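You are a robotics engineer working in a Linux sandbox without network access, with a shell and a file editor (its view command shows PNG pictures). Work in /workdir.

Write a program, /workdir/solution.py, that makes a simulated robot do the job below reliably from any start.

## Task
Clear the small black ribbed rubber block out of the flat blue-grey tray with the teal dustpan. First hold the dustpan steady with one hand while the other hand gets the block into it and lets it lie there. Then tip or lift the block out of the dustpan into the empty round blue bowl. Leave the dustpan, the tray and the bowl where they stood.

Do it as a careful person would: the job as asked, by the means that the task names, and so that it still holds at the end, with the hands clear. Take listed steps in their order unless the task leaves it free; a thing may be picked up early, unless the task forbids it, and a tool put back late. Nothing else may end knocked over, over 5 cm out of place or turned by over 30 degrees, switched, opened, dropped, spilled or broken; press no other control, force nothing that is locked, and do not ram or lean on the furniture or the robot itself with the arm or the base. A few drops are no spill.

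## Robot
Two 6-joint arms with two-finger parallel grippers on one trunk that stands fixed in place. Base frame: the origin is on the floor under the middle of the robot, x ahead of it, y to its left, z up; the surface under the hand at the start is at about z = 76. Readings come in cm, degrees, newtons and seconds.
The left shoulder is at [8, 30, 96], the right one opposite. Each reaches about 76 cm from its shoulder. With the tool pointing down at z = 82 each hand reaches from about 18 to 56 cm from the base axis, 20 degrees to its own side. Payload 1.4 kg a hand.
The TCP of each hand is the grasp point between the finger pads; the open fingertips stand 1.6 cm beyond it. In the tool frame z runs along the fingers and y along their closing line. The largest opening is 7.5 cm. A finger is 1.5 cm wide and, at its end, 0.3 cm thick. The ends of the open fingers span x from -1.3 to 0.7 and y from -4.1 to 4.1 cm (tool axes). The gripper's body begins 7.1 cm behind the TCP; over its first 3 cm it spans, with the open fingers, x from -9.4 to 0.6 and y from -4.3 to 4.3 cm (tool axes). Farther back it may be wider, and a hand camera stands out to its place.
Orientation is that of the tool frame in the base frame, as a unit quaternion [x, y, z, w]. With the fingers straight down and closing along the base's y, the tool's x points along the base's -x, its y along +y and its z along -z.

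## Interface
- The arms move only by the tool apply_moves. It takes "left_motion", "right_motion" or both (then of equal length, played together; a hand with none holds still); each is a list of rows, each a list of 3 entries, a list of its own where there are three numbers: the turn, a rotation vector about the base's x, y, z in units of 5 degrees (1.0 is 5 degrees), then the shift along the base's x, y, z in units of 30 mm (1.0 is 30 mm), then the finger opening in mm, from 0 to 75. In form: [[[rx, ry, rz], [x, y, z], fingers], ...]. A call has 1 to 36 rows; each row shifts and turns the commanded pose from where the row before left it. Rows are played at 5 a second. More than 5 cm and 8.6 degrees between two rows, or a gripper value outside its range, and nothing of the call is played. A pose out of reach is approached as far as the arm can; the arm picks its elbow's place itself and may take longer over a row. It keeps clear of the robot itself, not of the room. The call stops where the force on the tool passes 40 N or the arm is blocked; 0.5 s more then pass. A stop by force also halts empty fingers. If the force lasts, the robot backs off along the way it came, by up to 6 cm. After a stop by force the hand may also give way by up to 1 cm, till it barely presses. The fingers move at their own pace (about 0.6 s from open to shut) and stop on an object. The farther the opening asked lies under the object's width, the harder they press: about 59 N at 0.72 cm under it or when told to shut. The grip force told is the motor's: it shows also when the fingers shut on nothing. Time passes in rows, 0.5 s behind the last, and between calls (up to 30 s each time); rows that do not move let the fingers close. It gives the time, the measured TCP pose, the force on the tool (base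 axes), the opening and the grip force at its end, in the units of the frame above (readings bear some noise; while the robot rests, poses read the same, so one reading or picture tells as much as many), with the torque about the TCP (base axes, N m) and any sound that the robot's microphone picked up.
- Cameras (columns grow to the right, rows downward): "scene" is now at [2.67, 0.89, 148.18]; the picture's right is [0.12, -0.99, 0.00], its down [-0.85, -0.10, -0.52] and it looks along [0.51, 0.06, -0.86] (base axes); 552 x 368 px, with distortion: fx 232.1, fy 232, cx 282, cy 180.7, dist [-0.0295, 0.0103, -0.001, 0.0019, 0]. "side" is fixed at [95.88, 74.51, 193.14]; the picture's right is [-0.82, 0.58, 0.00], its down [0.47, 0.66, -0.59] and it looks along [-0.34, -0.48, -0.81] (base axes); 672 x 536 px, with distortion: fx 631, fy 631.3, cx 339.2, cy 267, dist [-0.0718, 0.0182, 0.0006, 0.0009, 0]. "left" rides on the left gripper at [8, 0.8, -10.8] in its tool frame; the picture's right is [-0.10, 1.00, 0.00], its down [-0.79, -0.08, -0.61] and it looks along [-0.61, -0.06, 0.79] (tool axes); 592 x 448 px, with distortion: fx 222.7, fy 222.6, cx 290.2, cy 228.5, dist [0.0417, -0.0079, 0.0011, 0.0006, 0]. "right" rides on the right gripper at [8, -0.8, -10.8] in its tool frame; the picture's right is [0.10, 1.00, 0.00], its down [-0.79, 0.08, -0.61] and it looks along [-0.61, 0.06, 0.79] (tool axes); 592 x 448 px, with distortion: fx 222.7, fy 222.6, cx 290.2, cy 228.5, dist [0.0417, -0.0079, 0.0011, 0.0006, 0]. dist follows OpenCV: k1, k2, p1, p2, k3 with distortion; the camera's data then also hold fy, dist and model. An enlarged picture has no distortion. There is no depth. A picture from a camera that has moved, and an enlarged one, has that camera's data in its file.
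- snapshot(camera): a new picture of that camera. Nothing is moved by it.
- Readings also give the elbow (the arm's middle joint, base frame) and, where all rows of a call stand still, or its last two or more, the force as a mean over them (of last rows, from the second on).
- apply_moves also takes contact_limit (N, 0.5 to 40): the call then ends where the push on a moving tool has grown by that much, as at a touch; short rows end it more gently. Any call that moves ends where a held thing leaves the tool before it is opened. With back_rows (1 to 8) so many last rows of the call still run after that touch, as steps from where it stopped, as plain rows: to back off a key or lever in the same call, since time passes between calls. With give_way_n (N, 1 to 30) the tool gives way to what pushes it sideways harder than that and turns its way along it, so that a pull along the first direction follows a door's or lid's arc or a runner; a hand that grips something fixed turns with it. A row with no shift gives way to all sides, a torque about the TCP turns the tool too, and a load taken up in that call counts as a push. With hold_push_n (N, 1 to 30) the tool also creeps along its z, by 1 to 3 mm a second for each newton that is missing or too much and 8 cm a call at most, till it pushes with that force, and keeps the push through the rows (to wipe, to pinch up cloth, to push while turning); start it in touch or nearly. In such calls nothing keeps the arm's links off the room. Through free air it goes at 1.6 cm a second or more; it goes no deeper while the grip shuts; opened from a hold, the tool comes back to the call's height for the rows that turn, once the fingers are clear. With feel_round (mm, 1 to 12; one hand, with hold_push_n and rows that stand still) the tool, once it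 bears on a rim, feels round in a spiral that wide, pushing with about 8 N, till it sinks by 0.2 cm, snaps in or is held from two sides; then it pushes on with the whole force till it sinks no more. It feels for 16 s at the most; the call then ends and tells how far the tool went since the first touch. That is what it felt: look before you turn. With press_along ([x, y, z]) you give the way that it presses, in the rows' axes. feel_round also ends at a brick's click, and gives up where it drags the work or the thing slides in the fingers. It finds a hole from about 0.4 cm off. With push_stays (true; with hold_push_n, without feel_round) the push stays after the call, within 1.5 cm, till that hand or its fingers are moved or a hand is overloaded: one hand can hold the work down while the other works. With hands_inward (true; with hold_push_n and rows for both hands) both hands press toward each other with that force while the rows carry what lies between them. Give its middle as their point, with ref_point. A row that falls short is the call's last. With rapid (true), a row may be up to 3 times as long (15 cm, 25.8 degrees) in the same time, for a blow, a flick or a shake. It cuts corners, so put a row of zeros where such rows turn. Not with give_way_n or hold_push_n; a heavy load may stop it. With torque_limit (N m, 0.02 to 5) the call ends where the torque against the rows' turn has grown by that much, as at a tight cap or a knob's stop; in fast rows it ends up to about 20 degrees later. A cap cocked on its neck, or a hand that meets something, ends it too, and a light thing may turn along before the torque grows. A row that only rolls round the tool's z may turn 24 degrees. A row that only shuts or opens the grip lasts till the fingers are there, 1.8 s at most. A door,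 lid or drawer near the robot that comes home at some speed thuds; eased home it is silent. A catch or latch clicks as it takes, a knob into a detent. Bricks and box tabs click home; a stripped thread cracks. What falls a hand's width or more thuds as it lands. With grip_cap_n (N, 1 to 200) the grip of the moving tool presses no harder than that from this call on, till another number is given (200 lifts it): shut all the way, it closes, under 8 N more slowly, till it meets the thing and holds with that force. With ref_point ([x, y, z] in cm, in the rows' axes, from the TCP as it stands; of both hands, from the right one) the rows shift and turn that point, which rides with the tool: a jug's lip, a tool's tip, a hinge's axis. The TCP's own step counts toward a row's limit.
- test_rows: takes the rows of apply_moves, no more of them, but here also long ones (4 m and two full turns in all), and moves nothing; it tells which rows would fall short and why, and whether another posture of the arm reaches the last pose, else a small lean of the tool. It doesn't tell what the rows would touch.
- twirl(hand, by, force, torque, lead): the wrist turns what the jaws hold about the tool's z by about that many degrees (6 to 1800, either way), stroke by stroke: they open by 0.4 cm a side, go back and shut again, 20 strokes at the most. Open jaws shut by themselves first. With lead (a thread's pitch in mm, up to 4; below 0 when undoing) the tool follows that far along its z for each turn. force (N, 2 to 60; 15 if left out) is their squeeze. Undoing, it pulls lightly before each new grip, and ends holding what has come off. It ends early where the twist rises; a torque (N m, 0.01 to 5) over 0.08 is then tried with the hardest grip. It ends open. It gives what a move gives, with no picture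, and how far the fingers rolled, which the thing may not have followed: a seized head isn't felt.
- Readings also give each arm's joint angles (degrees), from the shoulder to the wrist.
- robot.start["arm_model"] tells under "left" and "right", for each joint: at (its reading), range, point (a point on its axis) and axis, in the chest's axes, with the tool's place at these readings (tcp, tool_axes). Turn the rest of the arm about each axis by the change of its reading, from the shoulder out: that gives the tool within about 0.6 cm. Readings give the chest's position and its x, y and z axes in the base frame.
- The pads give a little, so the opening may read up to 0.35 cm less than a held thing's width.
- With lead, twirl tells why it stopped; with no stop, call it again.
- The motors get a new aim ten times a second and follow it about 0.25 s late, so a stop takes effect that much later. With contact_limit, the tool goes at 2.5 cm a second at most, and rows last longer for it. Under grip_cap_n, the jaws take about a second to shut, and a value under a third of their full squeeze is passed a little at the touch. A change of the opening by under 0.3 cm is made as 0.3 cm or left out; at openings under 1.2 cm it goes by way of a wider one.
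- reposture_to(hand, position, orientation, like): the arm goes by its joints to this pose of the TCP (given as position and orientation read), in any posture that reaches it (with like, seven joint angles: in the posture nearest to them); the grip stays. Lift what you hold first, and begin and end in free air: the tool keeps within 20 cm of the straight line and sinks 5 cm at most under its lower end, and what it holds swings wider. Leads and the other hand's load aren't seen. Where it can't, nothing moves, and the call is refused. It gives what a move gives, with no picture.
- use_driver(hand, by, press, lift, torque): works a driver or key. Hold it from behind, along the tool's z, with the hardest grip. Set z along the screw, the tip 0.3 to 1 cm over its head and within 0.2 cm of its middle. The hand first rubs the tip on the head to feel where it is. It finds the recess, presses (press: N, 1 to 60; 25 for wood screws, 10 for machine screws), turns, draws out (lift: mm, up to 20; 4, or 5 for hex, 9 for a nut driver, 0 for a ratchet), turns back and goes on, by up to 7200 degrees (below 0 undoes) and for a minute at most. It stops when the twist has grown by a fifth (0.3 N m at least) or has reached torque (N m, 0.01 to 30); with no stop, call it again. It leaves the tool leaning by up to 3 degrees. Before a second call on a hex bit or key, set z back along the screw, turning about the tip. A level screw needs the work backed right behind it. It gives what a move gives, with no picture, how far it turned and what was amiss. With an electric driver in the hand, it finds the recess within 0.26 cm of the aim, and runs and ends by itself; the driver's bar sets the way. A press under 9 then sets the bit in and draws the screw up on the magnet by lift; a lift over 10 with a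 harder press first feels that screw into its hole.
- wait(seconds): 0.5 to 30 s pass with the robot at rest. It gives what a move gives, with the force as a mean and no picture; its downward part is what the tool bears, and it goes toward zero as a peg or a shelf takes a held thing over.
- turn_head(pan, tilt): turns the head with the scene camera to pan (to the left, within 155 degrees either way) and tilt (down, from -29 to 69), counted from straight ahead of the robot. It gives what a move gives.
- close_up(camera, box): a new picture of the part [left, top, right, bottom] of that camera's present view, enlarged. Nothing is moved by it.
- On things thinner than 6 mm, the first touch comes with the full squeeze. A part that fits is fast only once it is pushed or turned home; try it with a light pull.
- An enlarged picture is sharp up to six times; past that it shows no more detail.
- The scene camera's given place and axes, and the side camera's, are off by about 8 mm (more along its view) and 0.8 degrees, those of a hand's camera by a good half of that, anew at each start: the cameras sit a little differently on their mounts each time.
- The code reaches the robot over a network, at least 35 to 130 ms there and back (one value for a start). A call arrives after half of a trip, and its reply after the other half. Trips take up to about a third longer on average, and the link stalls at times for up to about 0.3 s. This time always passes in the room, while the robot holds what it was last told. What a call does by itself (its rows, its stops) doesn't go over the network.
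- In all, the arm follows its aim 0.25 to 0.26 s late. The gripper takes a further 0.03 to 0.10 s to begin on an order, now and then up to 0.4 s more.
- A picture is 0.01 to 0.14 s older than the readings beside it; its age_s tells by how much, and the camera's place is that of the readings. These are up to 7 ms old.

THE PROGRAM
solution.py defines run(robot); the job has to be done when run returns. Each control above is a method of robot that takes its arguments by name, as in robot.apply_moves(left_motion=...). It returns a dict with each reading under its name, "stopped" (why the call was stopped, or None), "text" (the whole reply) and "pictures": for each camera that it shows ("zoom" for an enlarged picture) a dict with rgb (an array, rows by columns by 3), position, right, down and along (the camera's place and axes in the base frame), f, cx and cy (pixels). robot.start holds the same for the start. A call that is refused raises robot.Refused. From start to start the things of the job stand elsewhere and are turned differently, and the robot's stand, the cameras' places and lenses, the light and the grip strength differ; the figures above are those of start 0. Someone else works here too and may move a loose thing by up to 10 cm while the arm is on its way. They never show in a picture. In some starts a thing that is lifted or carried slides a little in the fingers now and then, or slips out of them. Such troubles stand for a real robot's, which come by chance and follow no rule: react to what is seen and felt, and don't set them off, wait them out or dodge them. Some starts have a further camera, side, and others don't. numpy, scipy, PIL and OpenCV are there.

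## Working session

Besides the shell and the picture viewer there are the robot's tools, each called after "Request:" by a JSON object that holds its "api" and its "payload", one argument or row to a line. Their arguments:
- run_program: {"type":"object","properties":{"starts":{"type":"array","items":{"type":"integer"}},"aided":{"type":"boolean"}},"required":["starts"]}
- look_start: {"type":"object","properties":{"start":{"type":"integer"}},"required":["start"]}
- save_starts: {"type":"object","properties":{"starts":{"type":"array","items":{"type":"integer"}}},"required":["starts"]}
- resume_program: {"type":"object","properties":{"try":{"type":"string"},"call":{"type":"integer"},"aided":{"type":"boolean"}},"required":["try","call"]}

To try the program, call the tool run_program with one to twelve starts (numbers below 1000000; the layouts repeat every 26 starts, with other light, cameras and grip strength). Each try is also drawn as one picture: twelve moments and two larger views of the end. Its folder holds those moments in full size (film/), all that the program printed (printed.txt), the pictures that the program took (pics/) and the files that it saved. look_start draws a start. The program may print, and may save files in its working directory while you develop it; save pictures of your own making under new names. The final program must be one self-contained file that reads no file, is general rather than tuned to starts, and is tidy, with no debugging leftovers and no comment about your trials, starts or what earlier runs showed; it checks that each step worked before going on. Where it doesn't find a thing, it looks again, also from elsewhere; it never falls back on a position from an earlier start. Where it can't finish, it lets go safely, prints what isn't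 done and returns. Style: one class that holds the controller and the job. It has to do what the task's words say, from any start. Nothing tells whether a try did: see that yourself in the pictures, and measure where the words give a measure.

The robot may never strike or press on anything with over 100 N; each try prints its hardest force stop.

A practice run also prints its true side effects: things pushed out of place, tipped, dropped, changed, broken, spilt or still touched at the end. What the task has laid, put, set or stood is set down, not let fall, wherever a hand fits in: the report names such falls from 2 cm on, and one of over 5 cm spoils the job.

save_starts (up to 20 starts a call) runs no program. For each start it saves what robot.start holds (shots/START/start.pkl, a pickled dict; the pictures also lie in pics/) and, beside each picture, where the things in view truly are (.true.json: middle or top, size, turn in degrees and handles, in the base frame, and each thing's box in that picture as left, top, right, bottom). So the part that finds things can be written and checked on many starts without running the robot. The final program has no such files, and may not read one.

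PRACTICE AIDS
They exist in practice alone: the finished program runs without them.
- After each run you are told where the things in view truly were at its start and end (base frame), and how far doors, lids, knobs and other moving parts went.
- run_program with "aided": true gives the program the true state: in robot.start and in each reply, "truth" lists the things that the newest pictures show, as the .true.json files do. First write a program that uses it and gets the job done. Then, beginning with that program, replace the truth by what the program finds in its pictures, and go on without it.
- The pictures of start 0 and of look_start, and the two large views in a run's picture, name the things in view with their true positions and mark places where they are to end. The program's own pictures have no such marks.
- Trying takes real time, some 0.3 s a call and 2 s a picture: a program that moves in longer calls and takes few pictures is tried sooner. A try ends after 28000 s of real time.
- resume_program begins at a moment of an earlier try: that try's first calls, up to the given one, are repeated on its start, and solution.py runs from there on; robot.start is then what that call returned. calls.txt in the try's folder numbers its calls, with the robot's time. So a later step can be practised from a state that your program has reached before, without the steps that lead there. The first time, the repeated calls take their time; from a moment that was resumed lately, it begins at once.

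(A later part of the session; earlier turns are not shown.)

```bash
        """The name of the thing that the block lies in, or None."""
        inside = {"bowl": lambda x, y: np.hypot(x, y) < BOWL_RADII[1],
                  "pan": lambda x, y: PAN_BACK < x < PAN_RUBBER - 1.5 and abs(y) < PAN_HALF_WIDTH,
                  "tray": lambda x, y: abs(x) < TRAY_SIZE[0] / 2 and abs(y) < TRAY_SIZE[1] / 2}
        for name, holds in inside.items():
            if name in self.things and holds(*(np.linalg.inv(self.things[name]) @ block)[:2, 3]):
                return name
        return None

    def survey(self, names):
        """Find things with the head camera; for those that it misses, look again from elsewhere."""
        missing = list(names)
        for camera in ("scene", "scene", *SIDE):
            view = self.look(camera)
            for name in list(missing):
                pose = self.find(view, name)
                if pose is not None:
                    self.things[name] = standing(*pose[:2, 3], yaw_of(pose))
                    missing.remove(name)
            if not missing:
                return
        raise Unfinished("can't find the " + " or the ".join(missing))

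    # ------------------------------------------------------------------ the job

    def grip_pan(self, choose):
        """Take hold of the dustpan with the grip that choose(pose of the dustpan) gives first in its answer."""
        hand = self.holder
        for _ in range(5):
            expected = self.things["pan"]
            plan = choose(expected)
            grip = np.linalg.inv(expected) @ plan[0].pose
            self.opening[hand] = PAN_OPENING
            pan = self.refind(hand, "pan") if self.travel(hand, backed(plan[0].pose, HOVER)) else None
            if pan is None:
                self.park(hand)
                self.survey(["pan", "bowl", "tray"])
                continue
            self.things["pan"] = standing(*pan[:2, 3], yaw_of(pan))
            if apart(pan, expected) > 3.2 or not self.joints(hand, pan @ grip)[1] and apart(pan, expected) > 1.0:
                continue
            self.steer(hand, backed(pan @ grip, 4.5), tries=1)
            closer = self.refind(hand, "pan")
            if closer is not None and apart(closer, pan) < 2.0 and self.steer(hand, closer @ grip, step=1.5):
                width = self.fingers(hand, 0.0, grip_cap_n=PAN_SQUEEZE)
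                by_handle = abs(grip[1, 3]) < PAN_HALF_WIDTH / 2
                held = self.refind(hand, "pan")
                if 1.5 < width < 3.0 if by_handle else 0.08 < width < 1.0:
                    if held is not None and apart(held, closer) < 3.0:
                        self.things["pan"] = standing(*held[:2, 3], yaw_of(held))
                    return plan
            self.release_pan()
        raise Unfinished("couldn't take hold of the dustpan")

    def slide_pan(self, shift, turn=0.0):
        """Slide the held dustpan over the bench, turning it about its middle."""
        hand, pan, before = self.holder, self.things["pan"], self.pose(self.holder)
        goal = frame(pan[:3, 3] + shift, euler("Z", turn) @ pan[:3, :3]) @ np.linalg.inv(pan) @ before
        self.steer(hand, goal, step=0.8)
        pan = self.pose(hand) @ np.linalg.inv(before) @ pan
        self.things["pan"] = standing(*pan[:2, 3], yaw_of(pan))

    def release_pan(self):
        self.fingers(self.holder, PAN_OPENING)
        self.withdraw(self.holder)

    def holds_block(self, hand):
        return self.opening[hand] == 0 and 1.0 < self.width(hand) < 3.2

    def take_block(self, hand, target):
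        """Pick the block up so that it can be laid at the target; the grip, or None if it was missed."""
        lays = [self.plan_lay(hand, target, pitch) for pitch in PITCHES[::2]]
        lay_costs = np.interp(PITCHES, PITCHES[::2], [lay.cost if lay else 50.0 for lay in lays])
        for _ in range(4):
            grip, self.opening[hand] = self.plan_take(hand, self.things["block"], lay_costs)
            hover = backed(grip.pose, HOVER - 1.5)
            over_it = apart(hover, self.pose(hand)) < 3.0 and abs(np.trace(hover[:3, :3].T @ self.pose(hand)[:3, :3])) > 2.85
            if not (self.steer(hand, backed(grip.pose, 5.0), tries=1) if over_it else self.travel(hand, backed(grip.pose, HOVER))):
                return None
            block = self.find(self.look(hand), "block", self.things["block"], within=14)
            if block is None:
                return None
            shift, self.things["block"] = block[:3, 3] - self.things["block"][:3, 3], block
            if over_it and np.linalg.norm(shift) < 1.5:
                break
        else:
            return None
        if self.touch_down(hand, shifted(grip.pose, shift)):
            self.fingers(hand, 0.0, grip_cap_n=BLOCK_SQUEEZE)
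        self.withdraw(hand)
        return grip if self.holds_block(hand) else None

    def lay_block(self, hand, lay, hover):
        """Set the held block down and let go of it; tell whether the hand's camera then sees it lie there."""
        if not self.touch_down(hand, lay.pose):
            self.withdraw(hand, hover)
            return False
        self.fingers(hand, RELEASE_OPENING)
        self.withdraw(hand, hover)
        block = self.find(self.look(hand), "block", standing(*lay.point[:2]), within=8)
        if block is not None:
            self.things["block"] = block
        return block is not None

    def pan_target(self, spot, yaw):
        points = placed(self.things["pan"], spot + np.array([[0, 0, 0], [1.5, 0, 0], [0, 1.5, 0], [0, -1.5, 0]]))
        return points, yaw + np.array([0, -10, 10, 180, 170, 190]), HOVER

    def bowl_target(self):
        offsets = np.vstack([[0, 0, 0], ring(1.7, 0, 6), ring(3.2, 0, 10)]) + BLOCK_MIDDLE + [0, 0, 0.2]
        return self.things["bowl"][:3, 3] + offsets, np.arange(0, 360, 15), BOWL_HOVER

    def carry_to_pan(self, hand, grip, target):
        for _ in range(2):
            lay = self.plan_lay(hand, target, grip.pitch)
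            if lay is None:
                raise Unfinished("there is no room to lay the block into the dustpan")
            if self.travel(hand, backed(lay.pose, HOVER)) and self.holds_block(hand) and self.lay_block(hand, lay, HOVER):
                return True
            if not self.holds_block(hand):
                break
        return False

    def carry_to_bowl(self, hand, grip):
        for _ in range(4):
            lay = self.plan_lay(hand, self.bowl_target(), grip.pitch)
            if lay is None:
                raise Unfinished("there is no room to lay the block into the bowl")
            self.travel(hand, backed(lay.pose, BOWL_HOVER + 1))
            if not self.holds_block(hand):
                break
            bowl = self.refind(hand, "bowl")
            if bowl is None:
                self.park(hand)
                self.survey(["bowl"])
                continue
            shift = (bowl[:3, 3] - self.things["bowl"][:3, 3]) * [1, 1, 0]
            self.things["bowl"] = shifted(self.things["bowl"], shift)
            lay = lay._replace(pose=shifted(lay.pose, shift), point=lay.point + shift)
            if np.linalg.norm(shift) < 1.5 and self.steer(hand, backed(lay.pose, 8.0), tries=1):
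                if self.lay_block(hand, lay, BOWL_HOVER):
                    return True
            if not self.holds_block(hand):
                break
        return False

    def block_into_pan(self, spot, yaw):
        hand = self.picker
        for _ in range(6):
            target = self.pan_target(spot, yaw)
            grip = self.take_block(hand, target)
            if grip and self.carry_to_pan(hand, grip, target) and self.resting_place(self.things["block"]) == "pan":
                self.state.update(self.robot.wait(seconds=1.5))
                self.park(hand)
                return
            self.park(hand)
            self.survey(["block"])
        raise Unfinished("couldn't get the block into the dustpan")

    def block_into_bowl(self):
        hand = self.holder
        for _ in range(6):
            grip = self.take_block(hand, self.bowl_target())
            if grip and self.carry_to_bowl(hand, grip) and self.resting_place(self.things["block"]) == "bowl":
                return
            self.park(hand)
            self.survey(["pan", "bowl", "block"])
            if self.resting_place(self.things["block"]) == "bowl":
                return
        raise Unfinished("couldn't get the block into the bowl")

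    def put_pan_back(self, home):
        for _ in range(3):
            self.park(self.holder)
            self.survey(["pan"])
            shift = home[:3, 3] - self.things["pan"][:3, 3]
            turn = (yaw_of(home) - yaw_of(self.things["pan"]) + 180) % 360 - 180
            if np.linalg.norm(shift) < 1.8 and abs(turn) < 7:
                return
            self.grip_pan(lambda pan: (self.plan_hold(pan, shift),))
            self.slide_pan(shift, turn)
            self.release_pan()
        raise Unfinished("couldn't put the dustpan back")

    def run(self):
        for hand in SIDE:
            self.glide(hand, shifted(self.aim[hand], [0, 0, 6.0]))
            self.park(hand)
        self.survey(["pan", "bowl", "tray", "block"])
        bowl_is_left = self.things["bowl"][1, 3] > self.things["tray"][1, 3]
        self.holder, self.picker = ("left", "right") if bowl_is_left else ("right", "left")
        home = self.things["pan"]
        _, pull, spot, yaw = self.grip_pan(lambda pan: self.plan_pan(pan, self.possible_pulls(pan)))
        if apart(home, self.things["pan"]) > 3.2:
            home = self.things["pan"]
        if pull.any():
            self.slide_pan(pull)
        self.block_into_pan(spot, yaw)
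        self.release_pan()
        self.block_into_bowl()
        self.put_pan_back(home)


def run(robot):
    DustpanJob(robot).run()
E
cat > dev/dbg.py <<'E'


import pickle, time, functools
LOG=open('log.txt','w')
def log(*a): print(*a,file=LOG,flush=True)
def fmt(x):
    if isinstance(x,Grip) and np.ndim(x.cost)==0: return f'G(c{x.cost:.1f} {np.round(x.point,1).tolist()} y{x.yaw:.0f} p{x.pitch:.0f} r{x.roll:.0f})'
    if isinstance(x,np.ndarray) and x.shape==(4,4):
        e=Rotation.from_matrix(x[:3,:3]).as_euler('ZYX',degrees=True); return f'{np.round(x[:3,3],1).tolist()}@{np.round(e).astype(int).tolist()}'
    if isinstance(x,np.ndarray): return str(np.round(x,1).tolist()) if x.size<7 else '.'
    if isinstance(x,dict): return x.get('camera','{}')
    if isinstance(x,(tuple,list)): return '('+' '.join(map(fmt,x))+')' if len(x)<7 else '..'
    if isinstance(x,(float,np.floating)): return f'{x:.2f}'
    return '' if callable(x) else str(x)
class Spy:
    def __init__(s, robot): s.r=robot; s.start=robot.start; s.Refused=robot.Refused; s.n=0; s.truth={}; s.note(robot.start); s.state=dict(robot.start); s.job=None
    def note(s,r):
        for t in r.get('truth') or []:
            n={'dustpan':'pan','rubber grip':'block','blue wash bowl':'bowl','grey tray':'tray'}.get(t['name'])
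            if n and 'centre' in t:
                o=s.truth.get(n)
                if o and (np.abs(np.subtract(o['centre'],t['centre'])).max()>.25 or abs(o['yaw']-t['yaw'])>1.5 or abs(o['tilt']-t['tilt'])>1.5) or not o:
                    log('  TRUE',n,t['centre'],t['yaw'],t['tilt'],t['foot_top_z']); s.truth[n]=t
    def __getattr__(s,name):
        f=getattr(s.r,name)
        def g(**k):
            r=f(**k); s.n+=1
            if name=='apply_moves':
                s.state.update(r)
                for h in SIDE:
                    if h+'_motion' in k:
                        m=k[h+'_motion']; d=np.sum([x[1] for x in m],axis=0)*3
                        o={a:b for a,b in k.items() if 'motion' not in a}
                        log(f"    #{s.n} t{r['t']} {h[0]} n{len(m)} d{np.round(d,1).tolist()} {o or ''} -> {r[h+'_position']} off{np.round(r[h+'_position']-s.job.aim[h][:3,3]-d,1).tolist()} F{r[h+'_ft_force']} w{r[h+'_width']}/{r[h+'_grip_force']}",('STOP '+r['stopped']) if r['stopped'] else '',*[f'NOTE {a}={b}' for a,b in r.items() if not any(w in a for w in ('position','orientation','ft_','width','grip_force','joint','elbow','chest','head pan','truth','pictures','stopped','text','mean force')) and a!='t'])
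            s.note(r)
            if name!='apply_moves' and r.get('pictures'):
                log(f'    #{s.n} picture',k.get('camera'))
                pickle.dump(dict(call=name,args=k,pic=list(r['pictures'].values())[0],truth=dict(s.truth),things=dict(s.job.things),state={a:b for a,b in s.state.items() if a not in('pictures','text')},arm_model=s.start['arm_model']),open(f'shot_{s.n:03d}.pkl','wb'))
            return r
        return g
def traced(name):
    f=getattr(DustpanJob,name)
    @functools.wraps(f)
    def g(self,*a,**k):
        t=time.process_time(); r=f(self,*a,**k)
        log(f'{name}({" ".join(fmt(x) for x in a)}) = {fmt(r)} [{time.process_time()-t:.1f}s]'); return r
    return g
for _n in TRACE.split():
    if hasattr(DustpanJob,_n) and not isinstance(DustpanJob.__dict__[_n],staticmethod): setattr(DustpanJob,_n,traced(_n))
_run=run
def run(robot):
    spy=Spy(robot); init=DustpanJob.__init__
    def init2(self,r): spy.job=self; init(self,r)
    DustpanJob.__init__=init2
    _run(spy)
E
cat > dev/build.sh <<'E'
#!/bin/sh
cd /workdir; (cat dev/main.py; echo; echo 'TRACE="plan_pan plan_take fit find touch_down grip_pan slide_pan take_block lay_block carry_to_pan carry_to_bowl survey possible_pulls"'; cat dev/dbg.py) > solution.py
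E
chmod +x dev/build.sh; dev/build.sh
cat > /tmp/t.py <<'E'
import sys,pickle,json,time; sys.path.insert(0,'dev')
from main import *
class R: pass
def mk(s):
    r=R(); r.start=pickle.load(open(f'shots/{s}/start.pkl','rb')); j=DustpanJob(r)
    for t in json.load(open(f'shots/{s}/pics/000_scene.true.json'))['things']:
        n={'dustpan':'pan','rubber grip':'block','blue wash bowl':'bowl','grey tray':'tray'}.get(t['name'])
        if n and 'centre' in t: j.things[n]=standing(*t['centre'][:2],t['yaw']+(90 if n=='tray' else 0))
    j.holder,j.picker='left','right'
    for h in SIDE: put(j,h,j.parking(h))
    return j
def put(j,h,P): j.state[h+'_position']=P[:3,3]; j.state[h+'_orientation']=Rotation.from_matrix(P[:3,:3]).as_quat()
G=lambda x: None if x is None else f'(c{x.cost:.1f} {np.round(x.point[:2]).astype(int).tolist()} y{x.yaw:.0f} p{x.pitch:.0f} r{x.roll:.0f})'
def whole(j):
    t0=time.time(); pan=j.things['pan']; hold,pull,spot,yaw=j.plan_pan(pan,j.possible_pulls(pan)); t1=time.time()-t0
    j.things['pan']=shifted(pan,pull); put(j,'left',shifted(hold.pose,pull)); out=[]
    for h,target in (('right',j.pan_target(spot,yaw)),('left',j.bowl_target())):
        lays=[j.plan_lay(h,target,p) for p in PITCHES[::2]]; lc=np.interp(PITCHES,PITCHES[::2],[l.cost if l else 50 for l in lays])
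        g,o=j.plan_take(h,j.things['block'],lc); lay=j.plan_lay(h,target,g.pitch); out+=[G(g),o,G(lay)]
        j.things['block']=standing(*lay.point[:2],lay.yaw)
    print(G(hold),pull.round(1)[:2],spot[:2],yaw,*out,f'{t1:.1f}/{time.time()-t0:.1f}s')
if __name__=='__main__':
  for s in (0,2,3,8,10,11,13,14,23,24,25): print(s,end=' '); whole(mk(s))
E
python3 /tmp/t.py
```

```text
0 (c1.7 [40, -3] y0 p-30 r0) [-10.2   1.5] [3. 0.] 120 (c0.7 [49, -25] y90 p5 r0) 4.6 (c0.4 [45, -3] y300 p5 r0) (c1.4 [45, -3] y-60 p-10 r0) 4.6 (c1.2 [59, 28] y270 p-5 r8) 2.5/8.2s
2 (c1.7 [40, -8] y0 p-30 r0) [-10.2   1.5] [5. 0.] 120 (c0.7 [49, -30] y90 p5 r0) 4.6 (c0.3 [47, -8] y310 p5 r0) (c2.2 [47, -8] y-50 p-20 r0) 4.6 (c2.0 [52, 21] y315 p-15 r-4) 4.1/9.0s
3 (c1.7 [45, -8] y0 p-30 r0) [-11.1   1.5] [ 7. -5.] 100 (c0.8 [54, -30] y-90 p0 r0) 4.6 (c0.4 [53, -12] y290 p0 r4) (c5.2 [53, -12] y-70 p-30 r20) 4.6 (c2.4 [50, 24] y0 p-25 r0) 5.7/9.7s
8 (c1.6 [50, -3] y0 p-30 r0) [-13.    1.5] [ 7. -5.] 100 (c1.6 [59, -25] y90 p5 r-8) 4.6 (c1.1 [56, -5] y280 p5 r8) (c3.9 [56, -5] y-80 p-25 r16) 4.6 (c2.2 [53, 28] y0 p-25 r4) 3.4/8.4s
10 (c1.6 [45, -3] y0 p-30 r0) [-12.2   1.5] [ 3. -5.] 120 (c0.8 [54, -25] y90 p0 r0) 4.6 (c0.4 [50, -6] y310 p0 r4) (c2.5 [50, -6] y-50 p-20 r8) 4.6 (c2.0 [53, 24] y315 p-15 r-4) 3.3/7.6s
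11 (c1.7 [45, -4] y8 p-30 r0) [-15.4   0. ] [ 5. -5.] 140 (c0.6 [49, -30] y-90 p0 r0) 4.6 (c0.2 [48, -7] y320 p0 r4) (c2.2 [48, -7] y-40 p-20 r0) 4.6 (c2.0 [56, 29] y30 p-15 r-4) 3.0/8.1s
13 (c1.7 [35, 2] y0 p-30 r0) [-6.8  1.5] [ 5. -5.] 140 (c0.5 [44, -20] y90 p0 r0) 4.6 (c0.2 [45, -2] y320 p0 r0) (c0.8 [45, -2] y-40 p-10 r0) 4.6 (c0.6 [50, 36] y15 p-5 r0) 2.8/7.4s
14 (c1.7 [40, -8] y0 p-30 r0) [-10.2   1.5] [5. 0.] 120 (c0.7 [49, -30] y-90 p5 r0) 4.6 (c0.3 [47, -8] y310 p5 r0) (c3.0 [47, -8] y-50 p-20 r0) 4.6 (c2.4 [59, 26] y0 p-25 r0) 3.7/9.4s
23 (c1.7 [40, -3] y0 p-30 r0) [-10.2   1.5] [3. 0.] 120 (c0.7 [49, -25] y90 p5 r0) 4.6 (c0.4 [45, -3] y300 p5 r0) (c2.5 [45, -3] y-60 p-10 r0) 4.6 (c2.3 [60, 30] y300 p-5 r12) 2.7/8.5s
24 (c5.1 [58, 8] y8 p-40 r0) [-15.4   0. ] [7.  2.5] 160 (c0.5 [54, -30] y-90 p0 r0) 4.6 (c0.1 [46, -6] y350 p0 r0) (c1.4 [46, -6] y-10 p-10 r-12) 4.6 (c0.6 [52, 31] y0 p-5 r0) 1.1/5.2s
25 (c1.7 [45, -8] y0 p-30 r0) [-10.2   1.5] [ 7.  -2.5] 120 (c1.1 [54, -30] y-90 p5 r0) 4.6 (c0.8 [54, -10] y290 p5 r4) (c5.2 [54, -10] y-70 p-30 r20) 4.6 (c2.4 [61, 23] y0 p-25 r0) 5.5/11.1s
```

```bash
cd /workdir && ls && ls dev runs && wc -l dev/main.py && cat dev/build.sh && cat dev/dbg.py
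```

```text
dev
pics
runs
shots
solution.py
start0
dev:
build.sh
dbg.py
exp1.py
lib.py
main.py
mont.py
vis.py
vt.py

runs:
003_start24
005_start0
006_start0
007_start0
007_start2
846 dev/main.py
#!/bin/sh
cd /workdir; (cat dev/main.py; echo; echo 'TRACE="plan_pan plan_take fit find touch_down grip_pan slide_pan take_block lay_block carry_to_pan carry_to_bowl survey possible_pulls"'; cat dev/dbg.py) > solution.py


import pickle, time, functools
LOG=open('log.txt','w')
def log(*a): print(*a,file=LOG,flush=True)
def fmt(x):
    if isinstance(x,Grip) and np.ndim(x.cost)==0: return f'G(c{x.cost:.1f} {np.round(x.point,1).tolist()} y{x.yaw:.0f} p{x.pitch:.0f} r{x.roll:.0f})'
    if isinstance(x,np.ndarray) and x.shape==(4,4):
        e=Rotation.from_matrix(x[:3,:3]).as_euler('ZYX',degrees=True); return f'{np.round(x[:3,3],1).tolist()}@{np.round(e).astype(int).tolist()}'
    if isinstance(x,np.ndarray): return str(np.round(x,1).tolist()) if x.size<7 else '.'
    if isinstance(x,dict): return x.get('camera','{}')
    if isinstance(x,(tuple,list)): return '('+' '.join(map(fmt,x))+')' if len(x)<7 else '..'
    if isinstance(x,(float,np.floating)): return f'{x:.2f}'
    return '' if callable(x) else str(x)
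class Spy:
    def __init__(s, robot): s.r=robot; s.start=robot.start; s.Refused=robot.Refused; s.n=0; s.truth={}; s.note(robot.start); s.state=dict(robot.start); s.job=None
    def note(s,r):
        for t in r.get('truth') or []:
            n={'dustpan':'pan','rubber grip':'block','blue wash bowl':'bowl','grey tray':'tray'}.get(t['name'])
            if n and 'centre' in t:
                o=s.truth.get(n)
                if o and (np.abs(np.subtract(o['centre'],t['centre'])).max()>.25 or abs(o['yaw']-t['yaw'])>1.5 or abs(o['tilt']-t['tilt'])>1.5) or not o:
                    log('  TRUE',n,t['centre'],t['yaw'],t['tilt'],t['foot_top_z']); s.truth[n]=t
    def __getattr__(s,name):
        f=getattr(s.r,name)
        def g(**k):
            r=f(**k); s.n+=1
            if name=='apply_moves':
                s.state.update(r)
                for h in SIDE:
                    if h+'_motion' in k:
                        m=k[h+'_motion']; d=np.sum([x[1] for x in m],axis=0)*3
                        o={a:b for a,b in k.items() if 'motion' not in a}
                        log(f"    #{s.n} t{r['t']} {h[0]} n{len(m)} d{np.round(d,1).tolist()} {o or ''} -> {r[h+'_position']} off{np.round(r[h+'_position']-s.job.aim[h][:3,3]-d,1).tolist()} F{r[h+'_ft_force']} w{r[h+'_width']}/{r[h+'_grip_force']}",('STOP '+r['stopped']) if r['stopped'] else '',*[f'NOTE {a}={b}' for a,b in r.items() if not any(w in a for w in ('position','orientation','ft_','width','grip_force','joint','elbow','chest','head pan','truth','pictures','stopped','text','mean force')) and a!='t'])
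            s.note(r)
            if name!='apply_moves' and r.get('pictures'):
                log(f'    #{s.n} picture',k.get('camera'))
                pickle.dump(dict(call=name,args=k,pic=list(r['pictures'].values())[0],truth=dict(s.truth),things=dict(s.job.things),state={a:b for a,b in s.state.items() if a not in('pictures','text')},arm_model=s.start['arm_model']),open(f'shot_{s.n:03d}.pkl','wb'))
            return r
        return g
def traced(name):
    f=getattr(DustpanJob,name)
    @functools.wraps(f)
    def g(self,*a,**k):
        t=time.process_time(); r=f(self,*a,**k)
        log(f'{name}({" ".join(fmt(x) for x in a)}) = {fmt(r)} [{time.process_time()-t:.1f}s]'); return r
    return g
for _n in TRACE.split():
    if hasattr(DustpanJob,_n) and not isinstance(DustpanJob.__dict__[_n],staticmethod): setattr(DustpanJob,_n,traced(_n))
_run=run
def run(robot):
    spy=Spy(robot); init=DustpanJob.__init__
    def init2(self,r): spy.job=self; init(self,r)
    DustpanJob.__init__=init2
    _run(spy)
```

```bash
cd /workdir && sed -n 1,420p dev/main.py
```

```text
"""Lay the rubber block from the tray into the held dustpan, then lift it into the bowl.

Lengths are in cm, angles in degrees, and poses are 4 x 4 matrices in the base frame.
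The head camera gives the layout; the hand cameras give each thing relative to the fingers;
heights are felt by touch.
"""
import itertools
from collections import namedtuple

import cv2
import numpy as np
from scipy.spatial import cKDTree
from scipy.spatial.transform import Rotation

TABLE = 76.0
FLOOR = 0.5                     # height of the floors of the tray, the dustpan and the bowl

# The dustpan, in a frame under its middle with x toward the lip.
PAN_LIP, PAN_RUBBER, PAN_KNEE, PAN_BACK = 17.15, 12.65, 0.3, -4.4
PAN_HALF_WIDTH, PAN_WALL = 12.2, 4.8
PAN_FLOOR_MIDDLE = np.array([4.0, 0.0, FLOOR])
HANDLE_ROOT, HANDLE_END = np.array([-4.4, 0.0, 4.0]), np.array([-17.15, 0.0, 5.4])
HANDLE_RADIUS = 1.1
BOWL_HEIGHTS, BOWL_RADII = (0.7, 2.0, 9.3), (7.0, 8.7, 12.4)
TRAY_SIZE = np.array([32.0, 24.0, 2.2])
BLOCK_SIZE = np.array([6.6, 2.1, 1.6])
BLOCK_MIDDLE = np.array([0.0, 0.0, FLOOR + BLOCK_SIZE[2] / 2])

SIDE = {"left": 1.0, "right": -1.0}
DOWN = np.diag([-1.0, 1.0, -1.0])           # fingers down, hand camera on the robot's side
GRIP_POINT = np.array([-0.3, 0.0, 0.8])     # in the tool frame, between the ends of the pads
HOVER, BOWL_HOVER = 8.0, 13.0
BLOCK_OPENING, RELEASE_OPENING, PAN_OPENING = 4.6, 3.2, 5.5
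PAN_SQUEEZE, BLOCK_SQUEEZE = 25, 200
PITCHES, ROLLS = np.arange(-35.0, 21, 5), np.arange(-32.0, 33, 4)
GOOD_FIT = {"pan": 0.75, "bowl": 0.7, "tray": 0.6, "block": 0.6}

Grip = namedtuple("Grip", "cost pose point yaw pitch roll")


class Unfinished(Exception):
    """The job can't be carried on."""


def frame(position, rotation):
    """Poses from positions and rotation matrices."""
    position, rotation = np.asarray(position, float), np.asarray(rotation, float)
    pose = np.zeros(np.broadcast_shapes(position.shape[:-1], rotation.shape[:-2]) + (4, 4))
    pose[..., :3, :3], pose[..., :3, 3], pose[..., 3, 3] = rotation, position, 1.0
    return pose


def euler(axes, *angles):
    """Rotation matrices from (arrays of) angles about the named moving axes."""
    result = np.eye(3)
    for axis, angle in zip(axes, angles):
        k = "XYZ".index(axis)
        i, j = (k + 1) % 3, (k + 2) % 3
        turn = np.zeros(np.shape(angle) + (3, 3))
        turn[..., k, k] = 1.0
        turn[..., i, i] = turn[..., j, j] = np.cos(np.radians(angle))
        turn[..., j, i] = np.sin(np.radians(angle))
        turn[..., i, j] = -turn[..., j, i]
        result = result @ turn
    return result


def standing(x, y, yaw=0.0):
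    """The pose of a thing that stands on the table."""
    return frame([x, y, TABLE], euler("Z", yaw))


def placed(pose, points):
    """Points of a pose's own frame in the base frame."""
    origin = pose[..., None, :3, 3] if np.ndim(points) > 1 else pose[..., :3, 3]
    return np.asarray(points, float) @ np.swapaxes(pose[..., :3, :3], -1, -2) + origin


def shifted(pose, shift):
    return frame(pose[..., :3, 3] + shift, pose[..., :3, :3])


def backed(pose, distance):
    """The tool's pose after drawing it back along its fingers."""
    return shifted(pose, -distance * pose[..., :3, 2])


def yaw_of(pose):
    return np.degrees(np.arctan2(pose[1, 0], pose[0, 0]))


def apart(first, second):
    """The level distance between two poses."""
    return np.linalg.norm(first[:2, 3] - second[:2, 3])


def grid(*values):
    return np.array(list(itertools.product(*values)), float)


def ring(radius, height, count):
    angle = np.linspace(0, 2 * np.pi, count, endpoint=False)
    return np.stack([radius * np.cos(angle), radius * np.sin(angle), np.full(count, height)], axis=1)


def wired(part, step):
    """Points along all lines between a part's corners, at most a step apart."""
    return np.vstack([np.linspace(a, b, int(np.linalg.norm(b - a) / step) + 2)
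                      for a, b in itertools.combinations(part, 2)])


def cloud(parts, step):
    """Points spread over parts, about a step apart."""
    points = np.vstack([wired(part, step) for part in parts])
    return points[np.unique(np.round(points / step), axis=0, return_index=True)[1]]


class DustpanJob:
    """The controller of both arms, their sight, and the job."""

    def __init__(self, robot):
        self.robot = robot
        self.state = dict(robot.start)
        self.arms = {hand: self.measure_arm(hand) for hand in SIDE}
        self.aim = {hand: self.pose(hand) for hand in SIDE}
        self.opening = {hand: self.width(hand) for hand in SIDE}
        self.silhouettes, self.edges = self.make_shapes()
        self.hand_balls = {}
        self.table_colours = {camera: self.table_colour(robot.start["pictures"][camera])
                              for camera in ("scene", *SIDE)}
        self.things = {}
        self.scene_box = None
        self.picker = self.holder = None
        self.pan_pull = np.zeros(3)

    # ------------------------------------------------------------------ shapes

    @staticmethod
    def make_shapes():
        """For each thing, the convex parts that show its colour, and points on what a hand could hit."""
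        w = PAN_HALF_WIDTH
        walls = [grid([PAN_BACK], [-w, w], [0, PAN_WALL])]
        walls += [np.array([[PAN_BACK, y, 0], [PAN_BACK, y, PAN_WALL], [PAN_KNEE, y, PAN_WALL],
                            [PAN_RUBBER + 2, y, 0.6], [PAN_RUBBER + 2, y, 0.2]]) for y in (-w, w)]
        floor = grid([PAN_BACK, PAN_RUBBER], [-w, w], [0.4])
        comb = grid([PAN_BACK + 1.5], [-w, w], [PAN_WALL - 0.8])
        section = ring(HANDLE_RADIUS, 0, 10)[:, [2, 0, 1]]
        handle = np.vstack([HANDLE_ROOT + section, HANDLE_END + [1.2, 0, -0.1] + section, HANDLE_END + 0.4 * section])
        x, y, z = TRAY_SIZE / [2, 2, 1]
        tray = np.vstack([corner + ring(2.0, 0, 12) for corner in grid([2 - x, x - 2], [2 - y, y - 2], [z])])
        rim = [grid([-x, x], [side], [z]) for side in (-y, y)] + [grid([side], [-y, y], [z]) for side in (-x, x)]
        x, y, z = BLOCK_SIZE / 2
        block = np.vstack([BLOCK_MIDDLE + grid([-a, a], [-b, b], [-c, c])
                           for a, b, c in ((x, y - 0.5, z - 0.45), (x - 0.5, y, z - 0.4), (x - 0.5, y - 0.4, z))])
        bowl = [ring(np.interp(z, BOWL_HEIGHTS, BOWL_RADII), z, 72) for z in np.linspace(2, BOWL_HEIGHTS[-1], 8)]
        silhouettes = {"pan": [wired(part, 2.0) for part in walls + [floor]] + [handle],
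                       "tray": [tray], "bowl": bowl[-1:], "block": [block]}
        edges = {"pan": cloud(walls + [comb, handle], 0.8), "tray": cloud(rim, 0.6), "bowl": np.vstack(bowl)}
        return silhouettes, edges

    @staticmethod
    def hand_parts(opening):
        """The gripper's plate and fingers as convex parts in the tool frame."""
        parts = [grid([-9.4, -0.3], [-4.5, 4.5], [-6.3, -9.0])]
        for side in (-1, 1):
            inner = side * opening / 2
            tip = grid([-1.1, 0.6], [inner, inner + side * 0.3], [1.6])
            waist = grid([-2.5, 0.6], [inner, inner + side * 1.0], [-1.5])
            root = grid([-9.0, 0.0], [inner, inner + side * 2.6], [-5.6, -7.1])
            parts += [np.vstack([tip, waist]), np.vstack([waist, root])]
        return parts

    def body(self, hand, poses, opening):
        """The hand and its arm at these tool poses as balls: their middles and radii."""
        key = (hand, round(opening, 1))
        if key not in self.hand_balls:
            skin = cloud(self.hand_parts(opening), 1.4)
            stalk = np.linspace([-1.5, 0, -15.0], [8.6, 0.8 * SIDE[hand], -11.6], 6)
            motor = np.linspace([-4.4, 0, -10.0], [-4.4, 0, -17.0], 3)
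            self.hand_balls[key] = np.vstack([skin, stalk, motor]), np.r_[np.zeros(len(skin)), [0.7] * 5, 1.7, [3.4] * 3]
        middles, radii = self.hand_balls[key]
        joints = self.joints(hand, poses)[0]
        _, elbow, forearm, wrist = self.chain(hand, joints)
        bulge = wrist + 6.5 * euler("ZY", joints[..., 0], joints[..., 3])[..., 0]
        arm = [np.linspace(elbow, forearm, 7, axis=-2), np.linspace(wrist, bulge, 2, axis=-2)]
        return np.concatenate([placed(poses, middles), *arm], axis=-2), np.r_[radii, [4.3] * 9]

    # ------------------------------------------------------------------ kinematics

    def measure_arm(self, hand):
        """Link lengths and offsets from the robot's own arm model."""
        model = self.robot.start["arm_model"][hand]
        chest = np.array(self.robot.start["chest position"])
        base, shoulder, _, elbow, forearm, hinge, roll = np.array(model["point"]) + chest
        axis = np.array(model["axis"][6])
        wrist = roll + axis * np.dot(hinge - roll, axis)
        lower, link = forearm - elbow, wrist - forearm
        bend = np.degrees(np.arctan2(lower[2], np.hypot(*lower[:2])) + np.arctan2(-link[0], -link[2]))
        return {"base": np.r_[base[:2], shoulder[2]], "offset": np.hypot(*(shoulder - base)[:2]),
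                "links": [np.linalg.norm(part) for part in (elbow - shoulder, lower, link)],
                "wrist": np.array(model["tool_axes"]) @ (wrist - chest - model["tcp"]),
                "wrist_zero": model["at"][4] - bend}

    def joints(self, hand, poses):
        """The arm's angles at tool poses, and whether it reaches them with some room to spare."""
        arm = self.arms[hand]
        upper, lower, link = arm["links"]
        x, y, z = np.moveaxis(placed(poses, arm["wrist"]) - arm["base"], -1, 0)
        bearing = np.degrees(np.arctan2(y, x))
        local = euler("Z", -bearing) @ poses[..., :3, :3] @ DOWN
        pitch = np.arctan2(local[..., 0, 2], local[..., 2, 2])
        swing = -np.arcsin(np.clip(local[..., 1, 2], -1, 1))
        twist = np.arctan2(local[..., 1, 0], local[..., 1, 1])
        out, up = np.hypot(x, y) - arm["offset"] + link * np.sin(pitch), z + link * np.cos(pitch)
        span, rise = np.hypot(out, up), np.arctan2(up, out)
        first = rise + np.arccos(np.clip((span ** 2 + upper ** 2 - lower ** 2) / (2 * span * upper), -1, 1))
        second = rise - np.arccos(np.clip((span ** 2 + lower ** 2 - upper ** 2) / (2 * span * lower), -1, 1))
        angles = np.stack([bearing, *np.degrees([first, second, pitch, swing, twist])], axis=-1)
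        wrist = arm["wrist_zero"] + angles[..., 2] + angles[..., 3]
        reached = ((span > 15) & (span < upper + lower - 1.6) & (np.abs(wrist) < 82)
                   & (np.abs(angles[..., 4]) < 78) & (np.abs(angles[..., 5]) < 106))
        return angles, reached

    def chain(self, hand, joints):
        """Where the shoulder, the elbow, the forearm's end and the wrist lie."""
        arm = self.arms[hand]
        bearing, first, second, pitch = np.moveaxis(joints[..., :4], -1, 0)
        points = [arm["base"]]
        for length, rise in zip([arm["offset"], *arm["links"]], (0.0, first, second, -90 - pitch)):
            points.append(points[-1] + length * euler("ZY", bearing, -rise)[..., 0])
        return points[1:]

    def tool_at(self, hand, joints):
        rotation = euler("ZYXZ", *np.moveaxis(joints[..., [0, 3, 4, 5]], -1, 0)) @ DOWN
        return frame(self.chain(hand, joints)[-1] - rotation @ self.arms[hand]["wrist"], rotation)

    # ------------------------------------------------------------------ planning

    def obstacles(self, hand, things=None, other_pose=None):
        """A search tree of all that a hand has to keep clear of, the other arm included."""
        things = {**self.things, **(things or {})}
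        other = "left" if hand == "right" else "right"
        middles, radii = self.body(other, self.pose(other) if other_pose is None else other_pose, self.width(other))
        ways = np.vstack([grid(*[(-1, 1)] * 3) / np.sqrt(3), np.eye(3), -np.eye(3)])
        clouds = [(middles[:, None] + (radii[:, None, None] + 1.0) * ways).reshape(-1, 3)]
        clouds += [placed(things[name], points) for name, points in self.edges.items() if name in things]
        return cKDTree(np.vstack(clouds))

    def clearance(self, hand, poses, opening, obstacles, fingers_may_touch=False):
        """The least room round the hand at each pose; the fingers need less than the rest."""
        middles, radii = self.body(hand, poses, opening)
        depth = np.einsum("...pk,...k->...p", middles - poses[..., None, :3, 3], poses[..., :3, 2])
        fingers = (depth > -4.5) & (radii == 0)
        room = np.minimum(obstacles.query(middles, distance_upper_bound=9.0)[0], 9.0) - radii
        above = middles[..., 2] - radii - TABLE - FLOOR
        return np.where(fingers, room + (9.0 if fingers_may_touch else 1.0), np.minimum(room, above)).min(axis=-1)

    def reachable_grips(self, hand, points, yaws, pitches=PITCHES, rolls=ROLLS, hover=HOVER):
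        """All grips at the points that the arm reaches, cheapest first, as a Grip of arrays.

        Yaw is the direction of the gripped bar, pitch the lean along it, and roll the lean across it.
        """
        index, yaw, pitch, roll = (a.ravel() for a in np.meshgrid(np.arange(len(points)), yaws, pitches, rolls))
        point, rotation = np.asarray(points)[index], euler("ZXY", yaw, roll, pitch) @ DOWN
        poses = frame(point - rotation @ GRIP_POINT, rotation)
        joints, reached = self.joints(hand, poses)
        cost = (roll / 18) ** 2 + (pitch / 28) ** 2 + (joints[:, 5] / 150) ** 2
        order = np.flatnonzero(reached & self.joints(hand, backed(poses, hover))[1])
        order = order[np.argsort(cost[order])]
        return Grip(*(column[order] for column in (cost, poses, point, yaw, pitch, roll)))

    def clearest(self, hand, grips, opening, obstacles, extra=0.0, fingers_may_touch=False):
        """The best of these grips once the room round the hand is counted in, or None."""
        cost = grips.cost + extra
        order = np.argsort(cost)
        best = None
        for first in range(0, min(len(order), 1200), 16):
            batch = order[first:first + 16]
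            if best and cost[batch[0]] >= best.cost:
                break
            room = self.clearance(hand, grips.pose[batch], opening, obstacles, fingers_may_touch)
            total = np.where(room > 0.7, cost[batch] + np.maximum(3.2 - room, 0) ** 2, np.inf)
            k = np.argmin(total)
            if total[k] < (best.cost if best else np.inf):
                best = Grip(total[k], *(column[batch[k]] for column in grips[1:]))
        return best

    def plan_hold(self, pan, pull):
        """A grip on the dustpan that allows this pull and leaves its floor free: by the handle, else by a wall."""
        handle = [HANDLE_ROOT + share * (HANDLE_END - HANDLE_ROOT) for share in (0.6, 0.35)]
        wall = [[x, y, FLOOR + 1.3] for x in (0.5, 3.5, 6.5, 9.0) for y in (-PAN_HALF_WIDTH, PAN_HALF_WIDTH)]
        moved = shifted(pan, pull)
        obstacles = self.obstacles(self.holder, {"pan": pan})
        for points, rolls in ((handle, ROLLS[2:-2]), (wall, [0.0])):
            grips = self.reachable_grips(self.holder, placed(pan, points), yaw_of(pan) + np.array([0, 180]),
                                         np.arange(-45.0, 46, 5), rolls)
            pulled = shifted(grips.pose, pull)
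            reached = self.joints(self.holder, pulled)[1] & self.joints(self.holder, backed(pulled, HOVER))[1]
            middles, radii = self.body(self.holder, pulled, 2.0)
            room = (np.linalg.norm(middles[..., :2] - placed(moved, PAN_FLOOR_MIDDLE)[:2], axis=-1) - radii).min(axis=-1)
            extra = np.where(reached, (np.maximum(14 - room, 0) / 3.5) ** 2, np.inf)
            grip = self.clearest(self.holder, grips, PAN_OPENING, obstacles, extra, fingers_may_touch=True)
            if grip:
                return grip
        return None

    def possible_pulls(self, pan):
        """Shifts of the dustpan toward the robot that keep it on the bench and off the tray and the bowl."""
        others = np.vstack([placed(self.things[name], self.edges[name]) for name in ("tray", "bowl")])
        others = cKDTree(others[others[:, 2] < TABLE + PAN_WALL + 1, :2])
        outline = placed(pan, np.vstack([self.edges["pan"], wired(grid([PAN_LIP], [-1, 1], [0]) * [1, PAN_HALF_WIDTH, 1], 1)]))
        longest = placed(pan, PAN_FLOOR_MIDDLE)[0] - 7.0 - others.data[:, 0].min()
        room = others.query(outline[:, :2])[0].min()
        pulls = [np.zeros(3)]
        for length in np.linspace(0, longest, 4)[1:] if longest > 3 else ():
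            options = []
            for aside in (0, 1.5, -1.5, 3, -3, 5, -5):
                way = np.linspace(0, 1, 6)[1:, None, None] * [-length, aside]
                gaps = others.query(outline[:, :2] + way)[0].min(axis=1)
                if gaps.min() > min(room, 1.5) - 0.5:
                    options.append((0.1 * abs(aside) - min(gaps[-1], 3.0), aside))
            if options:
                pulls.append(np.array([-length, min(options)[1], 0.0]))
        return pulls

    def plan_pan(self, pan, pulls):
        """How to hold the dustpan, how far to draw it near, and where the block is to lie for both hands."""
        options = []
        for pull in pulls:
            hold = self.plan_hold(pan, pull)
            if hold is None:
                continue
            moved = shifted(pan, pull)
            scenes = (self.obstacles(self.picker, {"pan": moved}, shifted(hold.pose, pull)),
                      self.obstacles(self.holder, {"pan": moved}, self.parking(self.picker)))
            effort = 1.0 + 0.03 * np.linalg.norm(pull) if pull.any() else 0.0
            for spot in grid([3.0, 5.0, 7.0], [-5.0, -2.5, 0.0, 2.5, 5.0], [BLOCK_MIDDLE[2]]):
                for yaw in range(0, 180, 20):
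                    grips = [self.reachable_grips(hand, [placed(moved, spot)], [yaw, yaw + 180], PITCHES[1::2], ROLLS[::2])
                             for hand in (self.picker, self.holder)]
                    if all(len(g.cost) for g in grips):
                        bound = effort + grips[0].cost[0] + grips[1].cost[0]
                        options.append((bound, effort, grips, scenes, (hold, pull, spot, yaw)))
        best_cost, best = np.inf, None
        for bound, effort, grips, scenes, plan in sorted(options, key=lambda option: option[0]):
            if bound >= best_cost:
                break
            lay = self.clearest(self.picker, grips[0], RELEASE_OPENING, scenes[0])
            take = lay and self.clearest(self.holder, grips[1], BLOCK_OPENING, scenes[1])
            if take and effort + lay.cost + take.cost < best_cost:
                best_cost, best = effort + lay.cost + take.cost, plan
        if best is None:
            raise Unfinished("the dustpan stands where the hands can't both work on it")
        return best

    def plan_lay(self, hand, target, pitch):
        """The best way to lay the block, held at this pitch, at one of the target's points and yaws."""
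        points, yaws, hover = target
        grips = self.reachable_grips(hand, points, yaws, pitch + np.array([-10, -5, 0, 5, 10]), ROLLS, hover)
        extra = ((grips.pitch - pitch) / 12) ** 2 + (np.linalg.norm(grips.point - points[0], axis=1) / 6) ** 2
        return self.clearest(hand, grips, RELEASE_OPENING, self.obstacles(hand), extra)

    def plan_take(self, hand, block, lay_costs):
        """The best grip on the block and the opening for it, given what each pitch costs at laying it down."""
        grips = self.reachable_grips(hand, placed(block, BLOCK_MIDDLE + grid([0, -1.2, 1.2], [0], [0])),
                                     yaw_of(block) + np.array([0, 180]))
        extra = np.interp(grips.pitch, PITCHES, lay_costs) + np.linalg.norm(grips.point[:, :2] - block[:2, 3], axis=1)
        obstacles = self.obstacles(hand)
        options = []
        for opening, cost in ((BLOCK_OPENING, 0.0), (RELEASE_OPENING + 0.2, 1.5)):
            grip = self.clearest(hand, grips, opening, obstacles, extra + cost)
            if grip:
                options.append((grip, opening))
        if not options:
            raise Unfinished("the block lies where the hand can't take it")
        return min(options, key=lambda option: option[0].cost)

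    @staticmethod
    def parking(hand):
        return frame([28.0, 40.0 * SIDE[hand], TABLE + 20], DOWN)

    # ------------------------------------------------------------------ motion

    def pose(self, hand):
        return frame(self.state[f"{hand}_position"], Rotation.from_quat(self.state[f"{hand}_orientation"]).as_matrix())

    def width(self, hand):
        return self.state[f"{hand}_width"]

    def play(self, hand, path, **options):
        """Lead a hand's aim through these poses, one row each; tell whether it went all the way."""
        path = np.concatenate([[self.aim[hand]], path])
        turns = Rotation.from_matrix(path[1:, :3, :3] @ np.swapaxes(path[:-1, :3, :3], 1, 2)).as_rotvec(degrees=True)
        rows = [[(turn / 5).tolist(), (shift / 3).tolist(), float(np.clip(10 * self.opening[hand], 0, 75))]
                for turn, shift in zip(turns, np.diff(path[:, :3, 3], axis=0))]
        for first in range(0, len(rows), 36):
            self.state.update(self.robot.apply_moves(**{f"{hand}_motion": rows[first:first + 36]}, **options))
            if self.state["stopped"]:
                self.aim[hand] = self.pose(hand)
                return False
        self.aim[hand] = path[-1]
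        return True

    def glide(self, hand, goal, step=2.0):
        """Lead the aim straight to a pose."""
        start = self.aim[hand]
        shift = goal[:3, 3] - start[:3, 3]
        turn = Rotation.from_matrix(goal[:3, :3] @ start[:3, :3].T).as_rotvec(degrees=True)
        count = int(max(np.linalg.norm(shift) / step, np.linalg.norm(turn) / 5)) + 1
        share = np.arange(1, count + 1)[:, None] / count
        rotations = Rotation.from_rotvec(share * turn, degrees=True).as_matrix() @ start[:3, :3]
        return self.play(hand, frame(start[:3, 3] + share * shift, rotations))

    def steer(self, hand, goal, step=2.0, tries=3):
        """Bring the tool itself, which trails its aim, straight to a pose."""
        for attempt in range(tries):
            error = goal[:3, 3] - self.pose(hand)[:3, 3]
            if attempt and np.linalg.norm(error) < 0.3:
                break
            if not self.glide(hand, frame(self.aim[hand][:3, 3] + error, goal[:3, :3]), step):
```

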